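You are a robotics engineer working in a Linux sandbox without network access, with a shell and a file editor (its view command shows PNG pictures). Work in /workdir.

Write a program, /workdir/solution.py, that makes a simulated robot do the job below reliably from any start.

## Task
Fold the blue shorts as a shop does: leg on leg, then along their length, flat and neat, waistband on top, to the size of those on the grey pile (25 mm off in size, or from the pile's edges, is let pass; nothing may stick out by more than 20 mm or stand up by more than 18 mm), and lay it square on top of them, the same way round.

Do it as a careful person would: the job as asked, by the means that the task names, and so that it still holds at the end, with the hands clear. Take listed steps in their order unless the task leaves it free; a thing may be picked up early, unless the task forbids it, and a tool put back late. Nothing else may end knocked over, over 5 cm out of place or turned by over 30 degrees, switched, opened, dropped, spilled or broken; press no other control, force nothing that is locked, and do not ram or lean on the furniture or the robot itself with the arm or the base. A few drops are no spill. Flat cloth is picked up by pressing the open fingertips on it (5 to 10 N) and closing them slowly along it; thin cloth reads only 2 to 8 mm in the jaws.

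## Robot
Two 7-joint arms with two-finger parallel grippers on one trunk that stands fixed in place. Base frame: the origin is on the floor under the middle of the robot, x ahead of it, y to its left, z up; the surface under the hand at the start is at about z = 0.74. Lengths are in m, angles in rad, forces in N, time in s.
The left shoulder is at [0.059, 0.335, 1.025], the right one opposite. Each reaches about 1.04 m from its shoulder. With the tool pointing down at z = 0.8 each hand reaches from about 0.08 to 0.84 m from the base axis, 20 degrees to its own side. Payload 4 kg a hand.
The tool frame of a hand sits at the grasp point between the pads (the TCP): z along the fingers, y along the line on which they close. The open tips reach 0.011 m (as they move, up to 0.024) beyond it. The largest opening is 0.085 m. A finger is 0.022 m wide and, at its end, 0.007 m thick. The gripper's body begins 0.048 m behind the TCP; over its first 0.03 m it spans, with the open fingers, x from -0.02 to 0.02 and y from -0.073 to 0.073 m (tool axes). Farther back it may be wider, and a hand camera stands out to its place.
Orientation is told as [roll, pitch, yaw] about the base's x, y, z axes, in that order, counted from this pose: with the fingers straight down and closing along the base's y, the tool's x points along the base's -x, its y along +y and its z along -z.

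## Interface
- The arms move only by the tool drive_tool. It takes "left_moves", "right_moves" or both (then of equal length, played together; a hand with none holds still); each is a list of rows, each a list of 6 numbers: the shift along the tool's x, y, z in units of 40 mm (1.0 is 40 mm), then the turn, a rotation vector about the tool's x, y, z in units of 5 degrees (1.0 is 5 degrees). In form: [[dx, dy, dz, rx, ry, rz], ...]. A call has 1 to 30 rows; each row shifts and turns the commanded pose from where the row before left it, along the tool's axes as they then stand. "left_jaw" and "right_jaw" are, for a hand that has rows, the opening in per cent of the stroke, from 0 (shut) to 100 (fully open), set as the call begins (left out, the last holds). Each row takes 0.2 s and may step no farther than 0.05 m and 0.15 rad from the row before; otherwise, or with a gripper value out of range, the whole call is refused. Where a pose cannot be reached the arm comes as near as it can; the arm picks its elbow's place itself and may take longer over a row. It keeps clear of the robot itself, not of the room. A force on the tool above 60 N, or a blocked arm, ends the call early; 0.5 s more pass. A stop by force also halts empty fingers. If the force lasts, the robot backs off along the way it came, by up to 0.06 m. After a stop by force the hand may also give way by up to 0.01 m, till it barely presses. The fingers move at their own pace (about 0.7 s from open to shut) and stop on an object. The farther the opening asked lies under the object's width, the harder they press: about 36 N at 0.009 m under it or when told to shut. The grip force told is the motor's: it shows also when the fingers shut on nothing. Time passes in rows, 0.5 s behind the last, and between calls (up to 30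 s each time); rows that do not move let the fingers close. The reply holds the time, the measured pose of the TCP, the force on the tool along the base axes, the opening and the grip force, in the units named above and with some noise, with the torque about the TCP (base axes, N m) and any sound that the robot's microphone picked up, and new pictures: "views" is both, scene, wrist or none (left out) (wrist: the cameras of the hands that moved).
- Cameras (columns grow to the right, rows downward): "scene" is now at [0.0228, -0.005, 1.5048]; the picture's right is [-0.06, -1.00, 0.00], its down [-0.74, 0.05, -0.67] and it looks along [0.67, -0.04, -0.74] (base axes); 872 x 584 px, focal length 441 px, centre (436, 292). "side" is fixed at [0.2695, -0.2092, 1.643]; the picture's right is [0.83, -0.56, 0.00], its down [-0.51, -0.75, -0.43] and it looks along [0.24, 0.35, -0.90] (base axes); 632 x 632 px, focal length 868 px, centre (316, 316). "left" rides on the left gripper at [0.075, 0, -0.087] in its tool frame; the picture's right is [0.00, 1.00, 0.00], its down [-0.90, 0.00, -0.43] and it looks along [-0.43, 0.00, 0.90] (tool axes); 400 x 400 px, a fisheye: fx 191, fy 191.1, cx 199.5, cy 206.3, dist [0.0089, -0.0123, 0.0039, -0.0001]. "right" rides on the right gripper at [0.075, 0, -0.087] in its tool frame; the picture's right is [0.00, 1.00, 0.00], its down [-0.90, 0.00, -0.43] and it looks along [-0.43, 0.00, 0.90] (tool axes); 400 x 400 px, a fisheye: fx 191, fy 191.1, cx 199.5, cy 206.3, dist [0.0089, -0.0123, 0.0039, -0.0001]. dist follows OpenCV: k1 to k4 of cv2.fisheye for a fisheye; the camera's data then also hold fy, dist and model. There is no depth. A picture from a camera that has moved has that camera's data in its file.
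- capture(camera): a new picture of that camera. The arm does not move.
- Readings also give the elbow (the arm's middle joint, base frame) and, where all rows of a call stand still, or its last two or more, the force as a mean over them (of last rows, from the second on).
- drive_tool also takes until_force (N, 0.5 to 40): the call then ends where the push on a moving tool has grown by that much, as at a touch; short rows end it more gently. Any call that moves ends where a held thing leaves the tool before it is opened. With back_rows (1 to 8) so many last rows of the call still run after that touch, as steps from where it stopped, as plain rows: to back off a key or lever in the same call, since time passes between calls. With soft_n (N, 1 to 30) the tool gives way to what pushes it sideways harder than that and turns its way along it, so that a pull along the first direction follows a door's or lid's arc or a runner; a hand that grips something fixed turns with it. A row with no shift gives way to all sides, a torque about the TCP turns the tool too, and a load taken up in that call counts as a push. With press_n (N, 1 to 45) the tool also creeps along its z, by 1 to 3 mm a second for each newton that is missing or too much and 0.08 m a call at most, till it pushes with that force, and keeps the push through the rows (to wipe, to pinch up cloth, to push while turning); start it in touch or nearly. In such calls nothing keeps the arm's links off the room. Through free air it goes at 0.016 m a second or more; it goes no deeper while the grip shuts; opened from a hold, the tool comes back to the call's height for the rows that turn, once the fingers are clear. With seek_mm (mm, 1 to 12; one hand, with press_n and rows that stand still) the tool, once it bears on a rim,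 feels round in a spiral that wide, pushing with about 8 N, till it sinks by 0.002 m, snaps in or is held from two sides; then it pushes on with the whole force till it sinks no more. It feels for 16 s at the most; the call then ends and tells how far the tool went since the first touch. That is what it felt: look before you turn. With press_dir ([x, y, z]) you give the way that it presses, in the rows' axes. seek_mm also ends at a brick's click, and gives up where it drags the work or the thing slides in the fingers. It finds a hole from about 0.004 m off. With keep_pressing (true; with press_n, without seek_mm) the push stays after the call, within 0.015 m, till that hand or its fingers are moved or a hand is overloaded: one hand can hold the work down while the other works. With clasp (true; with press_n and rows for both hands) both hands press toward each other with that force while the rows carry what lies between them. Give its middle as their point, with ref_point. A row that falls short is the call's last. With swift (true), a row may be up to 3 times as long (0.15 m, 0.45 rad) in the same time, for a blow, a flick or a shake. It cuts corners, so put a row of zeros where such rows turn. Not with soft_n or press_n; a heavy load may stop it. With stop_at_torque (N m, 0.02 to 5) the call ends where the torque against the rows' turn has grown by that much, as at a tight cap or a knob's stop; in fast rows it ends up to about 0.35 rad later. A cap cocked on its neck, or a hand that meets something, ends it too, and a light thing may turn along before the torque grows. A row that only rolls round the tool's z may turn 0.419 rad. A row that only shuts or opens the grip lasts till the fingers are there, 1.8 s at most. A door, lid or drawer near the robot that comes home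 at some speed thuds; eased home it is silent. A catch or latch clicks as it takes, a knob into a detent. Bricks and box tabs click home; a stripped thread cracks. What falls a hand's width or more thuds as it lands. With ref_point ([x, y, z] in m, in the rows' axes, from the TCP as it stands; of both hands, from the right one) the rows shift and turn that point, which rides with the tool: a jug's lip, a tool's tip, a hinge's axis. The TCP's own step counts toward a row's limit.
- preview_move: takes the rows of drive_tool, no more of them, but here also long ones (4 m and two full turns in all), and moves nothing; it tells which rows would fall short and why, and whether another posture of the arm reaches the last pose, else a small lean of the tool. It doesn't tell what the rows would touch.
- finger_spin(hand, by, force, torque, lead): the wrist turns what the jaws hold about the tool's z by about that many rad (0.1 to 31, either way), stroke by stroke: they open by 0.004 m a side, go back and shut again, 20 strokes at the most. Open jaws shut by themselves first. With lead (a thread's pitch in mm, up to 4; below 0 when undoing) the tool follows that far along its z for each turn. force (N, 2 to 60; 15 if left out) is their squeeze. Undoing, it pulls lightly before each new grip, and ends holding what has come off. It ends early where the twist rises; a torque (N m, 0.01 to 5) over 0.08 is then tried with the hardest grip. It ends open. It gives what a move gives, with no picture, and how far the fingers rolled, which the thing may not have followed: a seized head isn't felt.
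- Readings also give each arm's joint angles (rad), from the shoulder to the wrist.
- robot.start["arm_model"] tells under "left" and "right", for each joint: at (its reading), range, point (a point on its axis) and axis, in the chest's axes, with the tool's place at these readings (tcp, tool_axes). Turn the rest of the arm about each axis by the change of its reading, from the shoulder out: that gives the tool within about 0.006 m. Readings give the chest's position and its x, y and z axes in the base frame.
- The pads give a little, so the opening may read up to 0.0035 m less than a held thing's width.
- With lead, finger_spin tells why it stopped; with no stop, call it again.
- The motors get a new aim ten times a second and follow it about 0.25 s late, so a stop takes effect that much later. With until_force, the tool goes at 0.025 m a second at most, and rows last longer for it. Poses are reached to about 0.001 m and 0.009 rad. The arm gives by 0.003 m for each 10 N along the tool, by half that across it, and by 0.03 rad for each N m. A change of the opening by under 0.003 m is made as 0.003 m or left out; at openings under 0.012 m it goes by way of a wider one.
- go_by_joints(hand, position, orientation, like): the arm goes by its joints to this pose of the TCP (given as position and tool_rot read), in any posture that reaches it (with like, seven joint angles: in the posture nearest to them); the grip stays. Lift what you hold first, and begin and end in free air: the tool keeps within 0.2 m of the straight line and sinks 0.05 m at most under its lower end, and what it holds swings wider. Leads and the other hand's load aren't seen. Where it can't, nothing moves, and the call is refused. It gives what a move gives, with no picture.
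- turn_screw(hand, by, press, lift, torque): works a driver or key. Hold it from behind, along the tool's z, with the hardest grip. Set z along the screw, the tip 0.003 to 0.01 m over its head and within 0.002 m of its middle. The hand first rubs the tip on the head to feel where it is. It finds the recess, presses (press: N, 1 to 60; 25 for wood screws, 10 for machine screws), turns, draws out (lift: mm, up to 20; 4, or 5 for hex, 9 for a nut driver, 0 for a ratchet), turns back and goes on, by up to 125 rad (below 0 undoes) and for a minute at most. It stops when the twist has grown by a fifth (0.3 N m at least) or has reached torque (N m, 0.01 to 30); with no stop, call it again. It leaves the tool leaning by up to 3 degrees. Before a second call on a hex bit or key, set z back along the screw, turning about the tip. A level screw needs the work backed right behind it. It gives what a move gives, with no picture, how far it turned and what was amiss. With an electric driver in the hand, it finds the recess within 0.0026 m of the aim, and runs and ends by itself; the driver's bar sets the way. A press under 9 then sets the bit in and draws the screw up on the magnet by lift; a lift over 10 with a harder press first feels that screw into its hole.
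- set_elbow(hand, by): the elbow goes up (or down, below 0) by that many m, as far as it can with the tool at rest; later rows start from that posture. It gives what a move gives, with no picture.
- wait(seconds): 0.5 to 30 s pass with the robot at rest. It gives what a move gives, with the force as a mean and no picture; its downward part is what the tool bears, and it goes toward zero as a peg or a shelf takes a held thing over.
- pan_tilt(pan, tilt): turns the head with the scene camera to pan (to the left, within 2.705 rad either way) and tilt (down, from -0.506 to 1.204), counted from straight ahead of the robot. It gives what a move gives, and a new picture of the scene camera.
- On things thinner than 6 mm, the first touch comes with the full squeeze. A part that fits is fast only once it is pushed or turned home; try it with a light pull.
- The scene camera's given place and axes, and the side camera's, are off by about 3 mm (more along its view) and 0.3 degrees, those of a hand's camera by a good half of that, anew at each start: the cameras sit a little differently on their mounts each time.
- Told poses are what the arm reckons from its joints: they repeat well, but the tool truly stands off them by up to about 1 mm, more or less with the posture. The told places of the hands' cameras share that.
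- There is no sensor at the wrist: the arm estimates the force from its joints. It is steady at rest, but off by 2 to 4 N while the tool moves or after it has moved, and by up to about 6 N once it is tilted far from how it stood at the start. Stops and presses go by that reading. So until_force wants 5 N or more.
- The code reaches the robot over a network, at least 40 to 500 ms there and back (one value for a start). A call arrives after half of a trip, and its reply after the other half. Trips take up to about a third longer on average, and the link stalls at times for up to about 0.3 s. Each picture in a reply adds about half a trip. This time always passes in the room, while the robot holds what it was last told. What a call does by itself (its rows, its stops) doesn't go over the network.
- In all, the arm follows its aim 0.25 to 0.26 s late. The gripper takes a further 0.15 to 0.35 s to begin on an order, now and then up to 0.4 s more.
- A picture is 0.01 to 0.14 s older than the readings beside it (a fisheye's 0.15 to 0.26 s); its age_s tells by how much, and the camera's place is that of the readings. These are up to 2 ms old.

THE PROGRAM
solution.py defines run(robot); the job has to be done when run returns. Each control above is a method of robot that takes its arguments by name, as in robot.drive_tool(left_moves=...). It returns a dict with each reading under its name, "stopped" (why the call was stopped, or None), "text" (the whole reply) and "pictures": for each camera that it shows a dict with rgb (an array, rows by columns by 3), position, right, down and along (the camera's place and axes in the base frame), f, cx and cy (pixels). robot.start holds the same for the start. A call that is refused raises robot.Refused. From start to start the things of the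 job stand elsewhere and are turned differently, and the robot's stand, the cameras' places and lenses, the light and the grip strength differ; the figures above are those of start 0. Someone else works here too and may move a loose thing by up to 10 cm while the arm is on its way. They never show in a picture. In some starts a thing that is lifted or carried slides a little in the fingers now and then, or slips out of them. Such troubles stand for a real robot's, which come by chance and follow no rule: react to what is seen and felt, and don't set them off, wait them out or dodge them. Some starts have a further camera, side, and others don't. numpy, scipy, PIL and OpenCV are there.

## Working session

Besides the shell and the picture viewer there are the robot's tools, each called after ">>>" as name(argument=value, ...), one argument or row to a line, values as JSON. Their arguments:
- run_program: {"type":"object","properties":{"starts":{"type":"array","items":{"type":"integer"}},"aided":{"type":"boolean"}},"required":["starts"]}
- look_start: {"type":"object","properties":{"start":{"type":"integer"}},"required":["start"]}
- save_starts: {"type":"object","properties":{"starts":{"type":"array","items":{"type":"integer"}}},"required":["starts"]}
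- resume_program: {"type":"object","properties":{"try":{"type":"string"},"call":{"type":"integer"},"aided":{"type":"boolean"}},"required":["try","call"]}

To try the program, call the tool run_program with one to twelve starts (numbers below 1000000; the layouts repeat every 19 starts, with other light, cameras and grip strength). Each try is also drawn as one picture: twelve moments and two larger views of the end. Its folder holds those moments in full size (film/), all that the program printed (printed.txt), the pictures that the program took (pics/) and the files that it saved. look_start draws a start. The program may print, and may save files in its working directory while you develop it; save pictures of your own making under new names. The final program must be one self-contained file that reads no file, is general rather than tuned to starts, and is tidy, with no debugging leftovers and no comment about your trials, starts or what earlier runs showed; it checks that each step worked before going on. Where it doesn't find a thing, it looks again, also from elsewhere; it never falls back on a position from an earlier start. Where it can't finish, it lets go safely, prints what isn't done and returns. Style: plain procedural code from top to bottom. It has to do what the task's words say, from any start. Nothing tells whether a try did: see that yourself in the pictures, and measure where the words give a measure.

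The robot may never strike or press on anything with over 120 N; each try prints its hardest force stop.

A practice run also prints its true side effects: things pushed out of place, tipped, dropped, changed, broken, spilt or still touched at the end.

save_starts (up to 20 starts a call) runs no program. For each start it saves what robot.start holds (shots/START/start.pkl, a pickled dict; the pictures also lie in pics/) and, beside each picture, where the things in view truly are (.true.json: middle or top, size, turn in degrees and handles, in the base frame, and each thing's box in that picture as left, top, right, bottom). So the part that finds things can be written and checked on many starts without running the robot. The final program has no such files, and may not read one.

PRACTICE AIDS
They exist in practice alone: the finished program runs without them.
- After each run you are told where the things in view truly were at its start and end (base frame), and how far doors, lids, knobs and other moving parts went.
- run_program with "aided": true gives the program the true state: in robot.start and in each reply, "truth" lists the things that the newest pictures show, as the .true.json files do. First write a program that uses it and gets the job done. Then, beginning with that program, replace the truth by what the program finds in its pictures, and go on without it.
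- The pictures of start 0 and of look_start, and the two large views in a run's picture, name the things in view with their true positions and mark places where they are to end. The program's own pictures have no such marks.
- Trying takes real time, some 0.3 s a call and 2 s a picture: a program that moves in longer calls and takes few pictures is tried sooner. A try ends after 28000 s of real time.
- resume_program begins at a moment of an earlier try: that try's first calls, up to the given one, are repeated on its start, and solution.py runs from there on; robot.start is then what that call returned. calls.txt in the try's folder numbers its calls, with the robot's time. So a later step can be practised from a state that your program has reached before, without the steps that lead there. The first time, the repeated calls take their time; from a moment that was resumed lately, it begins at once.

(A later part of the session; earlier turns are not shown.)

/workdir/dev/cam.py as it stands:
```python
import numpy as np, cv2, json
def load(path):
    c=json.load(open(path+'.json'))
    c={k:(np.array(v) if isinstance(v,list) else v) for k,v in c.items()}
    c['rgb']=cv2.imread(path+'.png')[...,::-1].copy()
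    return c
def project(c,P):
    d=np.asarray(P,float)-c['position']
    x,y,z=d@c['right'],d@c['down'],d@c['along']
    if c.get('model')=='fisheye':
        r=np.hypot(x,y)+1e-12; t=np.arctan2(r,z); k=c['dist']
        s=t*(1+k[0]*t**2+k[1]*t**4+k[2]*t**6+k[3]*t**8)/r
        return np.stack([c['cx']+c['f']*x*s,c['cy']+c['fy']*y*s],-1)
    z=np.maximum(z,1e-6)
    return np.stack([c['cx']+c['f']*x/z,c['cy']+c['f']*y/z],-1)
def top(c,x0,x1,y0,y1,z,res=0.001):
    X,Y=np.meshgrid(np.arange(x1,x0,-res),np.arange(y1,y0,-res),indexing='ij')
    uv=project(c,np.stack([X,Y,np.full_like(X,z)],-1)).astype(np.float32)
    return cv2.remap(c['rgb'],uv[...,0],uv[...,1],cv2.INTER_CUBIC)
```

```bash
cd /workdir; HALF=0.33 PX=480 COLS=3 python3 dev/stage.py 013 'HALF' left 0; ls runs/009_start0/pics | head -100 | tr '\n' ' '; cat dev/e5.py
```

```text
000_left.json 000_left.png 000_right.json 000_right.png 000_scene.json 000_scene.png 000_side.json 000_side.png 005_scene.json 005_scene.png 006_scene.json 006_scene.png 007_scene.json 007_scene.png 008_left.json 008_left.png 017_scene.json 017_scene.png 020_left.json 020_left.png 030_scene.json 030_scene.png 033_left.json 033_left.png 042_scene.json 042_scene.png 043_right.json 043_right.png 054_scene.json 054_scene.png 055_left.json 055_left.png 055_right.json 055_right.png 059_left.json 059_left.png 059_right.json 059_right.png 063_scene.json 063_scene.png 067_left.json 067_left.png 067_right.json 067_right.png 068_scene.json 068_scene.png 069_left.json 069_left.png 070_left.json 070_left.png 070_right.json 070_right.png 074_left.json 074_left.png 074_right.json 074_right.png 078_left.json 078_left.png 078_right.json 078_right.png 080_scene.json 080_scene.png 081_right.json 081_right.png 082_left.json 082_left.png 082_right.json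 082_right.png 086_left.json 086_left.png 086_right.json 086_right.png 
def draw_out(robot, mask):
    h = min(HANDS, key=lambda h: np.linalg.norm(spot(W['near'] + 0.2, W['mid']) - SHOULDER[h][:2]) - 0.15 * (h == 'left'))
    o, u = OTHER[h], W['near'] + 0.17
    P = points(mask)
    if mask.sum() * RES ** 2 < 0.07:
        pinch(robot, {h: (P.mean(0), np.pi / 2, None)}, 0.05, 0, ZT + 0.06, 3); L = 0.42
    else:
        far = P[np.argmax(np.linalg.norm(P - P.mean(0), axis=1))]
        pinch(robot, {h: (far, angle(far - P.mean(0)), 'corner')}, 0.045, 0.018, across=True); L = 0.68
    for i in range(5):
        v1 = np.clip(W['mid'] + SIDE[h] * (L / 2 + 0.04), W['pile'] + 0.05, W['left'] - 0.05)
        trail = -SIDE[h] * heading(W['a'] + np.pi / 2)
        hang_and_lay(robot, {h: spot(u, v1)}, trail, L, {h: angle(spot(u, v1) - SHOULDER[h][:2]) - SIDE[h] * 0.3}, low=0.04, extra=0.03)
        r = note(robot.capture(camera='scene')); truth(r)
        P = points(shorts_mask(r['pictures']['scene']))
        far = extreme(P, trail)
        L = np.linalg.norm(far - tip(h)[:2])
        out = angle(far - P[np.linalg.norm(P - far, axis=1) < 0.05].mean(0))
        say('tip', far, L)
        if L > (0.55 if i < 3 else 0.47) and i or i == 4: break
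        let_go(robot)
        pinch(robot, {h: (far, out, 'corner')}, 0.045, 0.018, across=True); L = 0.68
    pinch(robot, {o: (far, out, 'corner')}, 0.045, 0.018, across=True)
    lay_wide(robot)

def lay_wide(robot):
    d = tip('left') - tip('right')
    L = min(np.linalg.norm(d), 0.58)
    turn = wrap(W['a'] + np.pi / 2 - angle(d))
    hang_and_lay(robot, {h: spot(max(W['near'] + 0.06, 0.32), W['mid'] + SIDE[h] * L / 2) for h in HANDS}, heading(W['a']), 0.40,
                 {h: CMD[h][5] + turn for h in HANDS}, widest=0.61, low=0.025, extra=0.1)
    let_go(robot)

def corner_near(mask, p, out, r=0.08):
    P = points(mask)
    d = np.linalg.norm(P - p, axis=1)
    return extreme(P[d < max(r, d.min() + 0.03)], heading(out))

def finish(out):
    """keywords for the end of a lay, by the release variant"""
    if V['release'] == 0: return dict(low=0.022)
    if V['release'] == 1: return dict(low=0.008)
    return dict(low=0.025, tilt={h: -0.6 * heading(o) for h, o in out.items()})

def release(robot):
    return let_go(robot, V['w'], 4 if V['release'] == 1 else 0)

def by_waist(robot, mask, pose):
    flip = np.cos(pose[2] - W['a']) < 0
    jobs = {}
    for h in HANDS:
        b = SIDE[h] * (-1 if flip else 1)
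        out = pose[2] + b * 0.75 * np.pi
        jobs[h] = (corner_near(mask, placed([0, b * 0.178], pose), out), out, 'corner')
    pinch(robot, jobs, V['w'], V['inset'])
    L = min(0.3, np.linalg.norm(tip('left') - tip('right')) - 0.015)
    out = {h: W['a'] + SIDE[h] * 0.75 * np.pi for h in HANDS}
    hang_and_lay(robot, {h: spot(W['u0'] + 0.026, W['mid'] + SIDE[h] * L / 2) for h in HANDS}, heading(W['a']), 0.43,
                 {h: yaw_for(h, out[h], flip) for h in HANDS}, widest=0.31, swing=V['swing'], **finish(out))
    release(robot)

def arc(robot, ends, outs, centre=None, base=ZT, height=0.75, s0=0.1):
    hands = list(ends)
    start, yaw0 = {h: tip(h) for h in hands}, {h: CMD[h][5] for h in hands}
    yaw1 = {h: yaw_for(h, outs[h], True) for h in hands}
    end = finish(outs)
    def f(h, s):
        mid = (start[h][:2] + ends[h]) / 2 if centre is None else centre[h]
        rad = ends[h] - mid
        k = (s - s0) / (np.pi - s0)
        p = np.array([*(mid - rad * np.cos(s)), base + end['low'] + height * np.linalg.norm(rad) * np.sin(s)])
        first = np.array([*(mid - rad * np.cos(s0)), base + end['low'] + height * np.linalg.norm(rad) * np.sin(s0)])
        if centre is not None: p += (start[h] - first) * (1 - k) ** 2
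        return p, yaw0[h] + (yaw1[h] - yaw0[h]) * k, np.array(end.get('tilt', {}).get(h, (0., 0.))) * k
    move(robot, path(hands, f, np.linspace(s0 + 0.1, np.pi, 14)), speed=[0.15] + [0.24] * 11 + [0.15, 0.1])
    release(robot)

def overhead(robot, h, xy, z=1.08):
    a = angle(xy - SHOULDER[h][:2])
    r = move(robot, {h: hand_pose(h, [*(xy + 0.03 * heading(a)), z], a, 0.3 * heading(a))}, speed=0.45, hold=1, views='wrist')
    return r['pictures'][h]

def pinch_band(robot, pose, two):
    out = pose[2] + np.pi
    at = {'left': -0.028, 'right': -0.162} if two else {'right': -0.11}
    yaws = {h: pose[2] + SIDE[h] * np.pi / 2 for h in at} if two else {'right': pose[2] + np.pi / 2}
    pinch(robot, {h: (placed([0, b], pose), out, 'edge') for h, b in at.items()}, V['w'], V['inset'], ZT + 0.006, yaws=yaws)
    return at

def stages(robot):
    mask, last = shorts_mask(look(robot), ZT + 0.03), None
    waists = 0
    for attempt in range(8):
        area = mask.sum() * RES ** 2
        pose, score = fit(mask, HIPS, W['a'] + np.radians(np.arange(-36, 37, 6)) + np.pi * (last != 'waist'), 0.02)
        say('STATE', last, area, pose, score)
        try:
            if last == 'waist' and score > 0.78 and area > 0.16:
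                overhead(robot, 'left', placed([0.25, 0], pose))
                if area > 0.195 or waists > 1: break
                V['swing'] = not V['swing']
            if score > 0.76 and area > 0.14:
                S['close'] = True
                last = 'waist'; waists += 1; by_waist(robot, mask, pose)
            elif last == 'wide' and area > 0.1:
                P = points(mask); Q = uv(P)
                far = extreme(P, heading(W['a']))
                ends = [extreme(P, heading(W['a'] + s * 2.0)) for s in (1, -1)]
                k = int(np.argmax([np.linalg.norm(far - e) for e in ends]))
                out = lambda p: angle(p - P[np.linalg.norm(P - p, axis=1) < 0.05].mean(0))
                last = 'hems'
                pinch(robot, {HANDS[k]: (ends[k], out(ends[k]), 'corner'), HANDS[1 - k]: (far, out(far), 'corner')}, 0.045, 0.018)
                lay_wide(robot); last = 'wide'
            else:
                last = 'wide'; draw_out(robot, mask)
        except Lost as e:
            say('LOST', str(e)); recover(robot)
            if last == 'waist': last = None
        mask = shorts_mask(look(robot))
        if S['t'] > 190 and last != 'waist': return
    else: return
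    pose, score = fit(mask, FLAT, [pose[2]], 0.015)
    say('FLAT', pose, score)
    e = V['inset'] + V['w'] / 2
    out = {'waist': 0.75 * np.pi, 'hem': 0.9}
    c = {(k, s): corner_near(mask, placed(p * [1, s], pose), pose[2] + s * out[k]) for k, p in (('waist', SEAM[0]), ('hem', SEAM[-1])) for s in (1, -1)}
    who = {'left': 'hem', 'right': 'waist'} if V['f1'] == 0 else {'left': 'waist'}
    pinch(robot, {h: (c[k, 1], pose[2] + out[k], 'corner') for h, k in who.items()}, V['w'], V['inset'])
    arc(robot, {h: c[k, -1] - e * heading(pose[2] - out[k]) for h, k in who.items()}, {h: pose[2] - out[k] for h, k in who.items()})
    mask = shorts_mask(look(robot))
    if V['f1']:
        at = pinch_band(robot, pose, V['f1'] == 2)
        pose = np.array([*spot(W['u0'], W['mid'] + 0.05), W['a']])
        hang_and_lay(robot, {h: placed([e, b], pose) for h, b in at.items()}, heading(W['a']), 0.43, swing=V['swing'], **finish({h: W['a'] + np.pi for h in at}))
        release(robot)
        mask = shorts_mask(look(robot))
    pose, score = fit(mask, HALF, pose[2] + np.radians(np.arange(-20, 21, 5)), 0.015)
    say('HALF', pose, score)
    overhead(robot, 'right', placed([0.25, -0.15], pose))
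    at = pinch_band(robot, pose, V['f1'] != 1 and V['carry'] != 2)
    if V['carry'] == 2:
        base, goal = ZT + 0.022, S['P']
        pose = np.array([*placed([-0.137 - 0.272, 0.154], goal), goal[2]])
        hang_and_lay(robot, {'right': placed([0.09, at['right']], pose)}, heading(goal[2]), 0.33, {'right': yaw_for('right', goal[2] + np.pi)}, base=base + 0.1, low=0.03, extra=0.07)
    else:
        base = ZT
        back = max(0, uv(placed([0.272, 0], pose))[0] - max(W['near'] + 0.06, 0.46))
        pose = np.array([*placed([-back, 0], pose), pose[2]])
        start = {h: tip(h) for h in at}
        move(robot, path(at, lambda h, s: (start[h] + ([*placed([0.08, at[h]], pose), ZT + 0.115] - start[h]) * [s, s, s ** 0.6], CMD[h][5]), np.linspace(0.2, 1, 5)), speed=0.18)
    r = note(robot.capture(camera='scene')); truth(r)
    Q = local(points(shorts_mask(r['pictures']['scene'], base + 0.004)), pose)
    Q = Q[(Q[:, 1] > -0.16) & (Q[:, 1] < -0.05) & (abs(Q[:, 0] - 0.455) < 0.08), 0]
    hem = np.percentile(Q, 99.5) if len(Q) > 20 else 0.455
    say('hem at', hem)
    spine = hem - 0.455 + 0.272
    end = 0.272 + 0.272 - e if V['carry'] == 2 else spine + 0.272 - e
    arc(robot, {h: placed([end, b], pose) for h, b in at.items()}, {h: pose[2] for h in at}, {h: placed([(end + e + hem - 0.455) / 2, b], pose) for h, b in at.items()}, base + 0.004, s0=0.6)
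    mask = shorts_mask(look(robot), base + 0.01)
    pose, score = fit(mask, PILE, pose[2] + np.radians(np.arange(-20, 21, 5)), 0.015)
    say('FOLDED', pose, score, S['P'])
    overhead(robot, 'right', pose[:2])
    if V['carry'] == 2: return
    w, inset = (0.06, 0.03) if V['carry'] == 0 else (0.05, 0.022)
    at = pinch(robot, {'right': (placed([-0.137, 0.014], pose), pose[2] + np.pi, 'edge')}, w, inset, ZT + 0.012, 9, yaws={'right': pose[2] + np.pi / 2} if V['carry'] == 0 else {}, across=V['carry'] == 1)
    goal = S['P']
    V['w'] = w
    end = finish({'right': goal[2] + np.pi}); end['low'] += 0.008
    hang_and_lay(robot, {'right': placed([-0.137 + inset + (V['carry'] == 0) * w / 2, 0.014], goal)}, heading(goal[2]), 0.27, {'right': yaw_for('right', goal[2] + np.pi)}, base=ZT + 0.028, extra=0.02, **end)
    release(robot)
    look(robot)
    overhead(robot, 'right', goal[:2])

V = {}
def run(robot):
    begin(robot)
    i = [0, 4, 7, 8, 16, 15, 18, 6, 3, 1, 5, 9].index(int(os.getcwd().split('start')[1]) % 19)
    V.update(release=i % 3, swing=i % 2 == 1, f1=i // 4, carry=(i + i // 3) % 3)
    V['w'], V['inset'] = [(0.04, 0.012), (0.036, 0.02), (0.05, 0.02)][(i + 2 * (i // 3)) % 3]
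    for h in HANDS: set_posture(robot, h)
    r = note(robot.pan_tilt(pan=-0.6, tilt=0.85)); truth(r)
    r = note(robot.pan_tilt(pan=0., tilt=0.85)); truth(r)
    c = r['pictures']['scene']
    W['a'], W['near'], W['left'], table = find_table(c, points(shorts_mask(c, ZT + 0.03)).mean(0))
    W['pile'] = uv(placed(PILE, S['P']))[:, 1].max()
    W['mid'] = min((W['pile'] + W['left']) / 2, max(0.05, W['pile'] + 0.38))
    W['u0'] = max(W['near'] + 0.04, 0.36)
    say('SETUP', V, W, S['P'])
    try: stages(robot)
    except (Done, Lost) as e: say('END', repr(e))
```

View /workdir/dev/v.png

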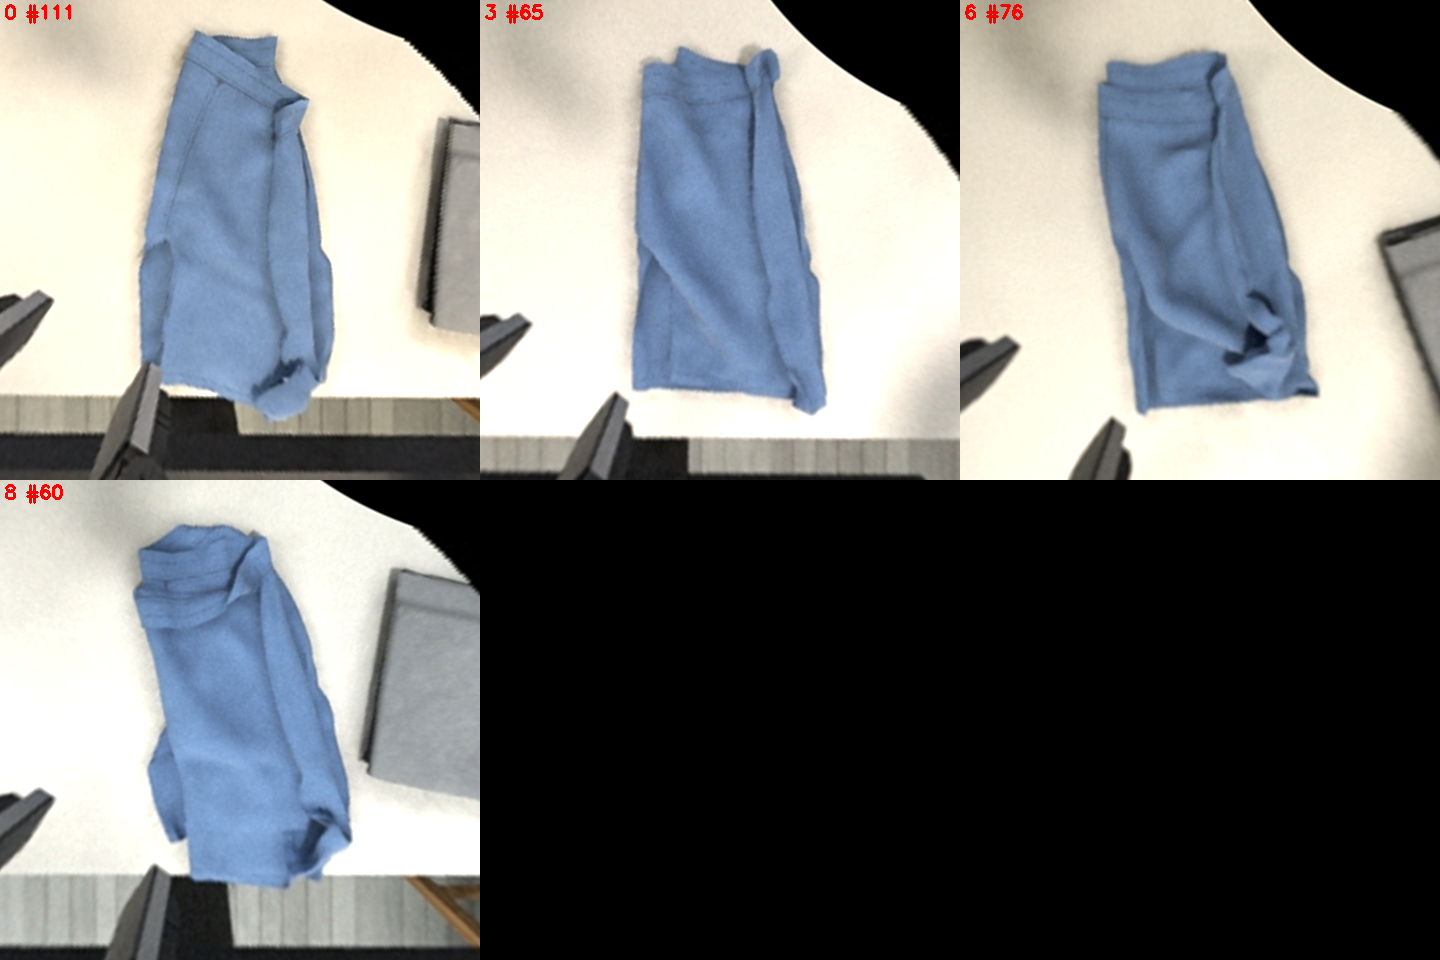

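```bash
cd /workdir; HALF=0.33 PX=400 COLS=4 python3 dev/stage.py 009 'HALF|FOLDED' right 1;  OUT=dev/v2.png HALF=0.40 PX=400 COLS=4 python3 dev/stage.py 009 'FLAT|HALF' scene 0; grep -h -E "SETUP|FLAT|HALF|FOLDED|END|LOST" runs/009_start*/log.txt | cut -c1-200
```

```text
[4| 18.1|  25] SETUP {'release': 0, 'swing': False, 'f1': 0, 'carry': 0, 'w': 0.04, 'inset': 0.012} {'a': np.float64(-0.008726646259971648), 'near': np.float64(0.2694975029929413), 'left': np.float64(
[52|133.9|1380] FLAT [0.365, 0.081, 0.008] 0.75420386
[60|158.8|1666] HALF [0.369, 0.091, -0.004] 0.9250341
[66|175.7|1842] END Lost('stopped in row 5 (left hand): the arm was blocked (arm near the other arm); the commanded pose is now the measured one')
[4| 18.0|  24] SETUP {'release': 0, 'swing': True, 'f1': 2, 'carry': 0, 'w': 0.04, 'inset': 0.012} {'a': np.float64(0.0), 'near': np.float64(0.27130663351390727), 'left': np.float64(0.5449308231950967
[72|174.9|1910] FLAT [0.362, 0.051, 0.049] 0.7796743
[90|218.6|2122] HALF [0.367, 0.081, 0.009] 0.5774863
[105|255.3|2257] FOLDED [0.669, -0.074, -0.01] 0.49110138 [0.601, -0.548, 0.332]
[4| 16.9|  23] SETUP {'release': 2, 'swing': True, 'f1': 1, 'carry': 0, 'w': 0.036, 'inset': 0.02} {'a': np.float64(0.0), 'near': np.float64(0.32240385732542964), 'left': np.float64(0.5956377367259194
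[56|135.1|1521] LOST stopped in row 7 (right hand): the held thing left the tool; the commanded pose is now the measured one
[65|151.0|1648] LOST missed
[72|164.2|1664] LOST missed
[79|177.5|1682] LOST missed
[86|190.7|1699] LOST missed
[4| 19.2|  26] SETUP {'release': 1, 'swing': False, 'f1': 1, 'carry': 2, 'w': 0.04, 'inset': 0.012} {'a': np.float64(0.0), 'near': np.float64(0.31804460841857796), 'left': np.float64(0.445838839510311
[4| 18.9|  24] SETUP {'release': 0, 'swing': False, 'f1': 1, 'carry': 2, 'w': 0.036, 'inset': 0.02} {'a': np.float64(0.0), 'near': np.float64(0.37591157894737237), 'left': np.float64(0.486766484210525
[35| 95.5| 939] LOST missed
[50|132.3|1240] FLAT [0.427, 0.084, 0.05] 0.7592994
[68|173.7|1644] HALF [0.489, 0.069, 0.271] 0.53044164
[83|210.5|1999] FOLDED [0.669, -0.35, -0.045] 0.48301947 [0.618, -0.442, 0.0]
[4| 19.8|  27] SETUP {'release': 2, 'swing': False, 'f1': 2, 'carry': 1, 'w': 0.04, 'inset': 0.012} {'a': np.float64(0.0), 'near': np.float64(0.27259226240539003), 'left': np.float64(0.349205046257357
[9| 34.0| 188] LOST missed
[16| 49.7| 279] LOST missed
[23| 65.1| 324] LOST missed
[30| 80.8| 364] LOST missed
[37| 96.5| 405] LOST missed
[44|111.9| 443] LOST missed
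[51|129.0| 476] LOST missed
[58|146.9| 514] LOST missed
[4| 18.3|  25] SETUP {'release': 1, 'swing': True, 'f1': 0, 'carry': 1, 'w': 0.036, 'inset': 0.02} {'a': np.float64(0.0), 'near': np.float64(0.22417586404430706), 'left': np.float64(0.4892514798548775
[57|145.0|1485] FLAT [0.374, 0.059, -0.057] 0.765381
[66|168.1|1775] HALF [0.393, 0.031, 0.03] 0.8217845
[74|188.4|1975] END Lost('stopped in row 1 (left hand): the arm was blocked (arm near the other arm); the commanded pose is now the measured one')
[4| 19.9|  26] SETUP {'release': 1, 'swing': False, 'f1': 2, 'carry': 1, 'w': 0.036, 'inset': 0.02} {'a': np.float64(0.0), 'near': np.float64(0.37372867573846347), 'left': np.float64(0.384106206438763
[44|119.6|1143] FLAT [0.437, -0.024, 0.105] 0.772263
[66|174.5|1688] HALF [0.446, 0.06, -0.153] 0.68775713
[78|204.7|1949] FOLDED [0.697, -0.112, -0.129] 0.5414726 [0.597, -0.554, 0.14]
[4| 18.4|  25] SETUP {'release': 1, 'swing': True, 'f1': 1, 'carry': 0, 'w': 0.05, 'inset': 0.02} {'a': np.float64(0.0), 'near': np.float64(0.2264576659038876), 'left': np.float64(0.3897257525083583),
[54|138.0|1437] FLAT [0.374, 0.033, -0.045] 0.77393377
[74|180.6|1945] HALF [0.38, -0.047, 0.473] 0.41854635
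[86|206.2|2083] FOLDED [0.701, -0.018, 0.654] 0.4347068 [0.504, -0.535, 0.349]
[4| 18.6|  27] SETUP {'release': 2, 'swing': False, 'f1': 0, 'carry': 2, 'w': 0.05, 'inset': 0.02} {'a': np.float64(0.0), 'near': np.float64(0.22341444256003395), 'left': np.float64(0.5932441310363282
[41|103.5|1178] LOST out of reach
[83|205.1|2151] FLAT [0.355, 0.051, -0.021] 0.7747949
[91|230.0|2277] HALF [0.351, 0.06, 0.009] 0.89113057
[106|264.2|2424] FOLDED [0.395, -0.533, -0.272] 0.3973178 [0.455, -0.498, -0.14]
[4| 19.9|  28] SETUP {'release': 0, 'swing': True, 'f1': 0, 'carry': 1, 'w': 0.05, 'inset': 0.02} {'a': np.float64(-0.008726646259971648), 'near': np.float64(0.31436907575855444), 'left': np.float64(0
[38|107.6|1095] LOST stopped in row 3 (left hand): the held thing left the tool; the commanded pose is now the measured one
```

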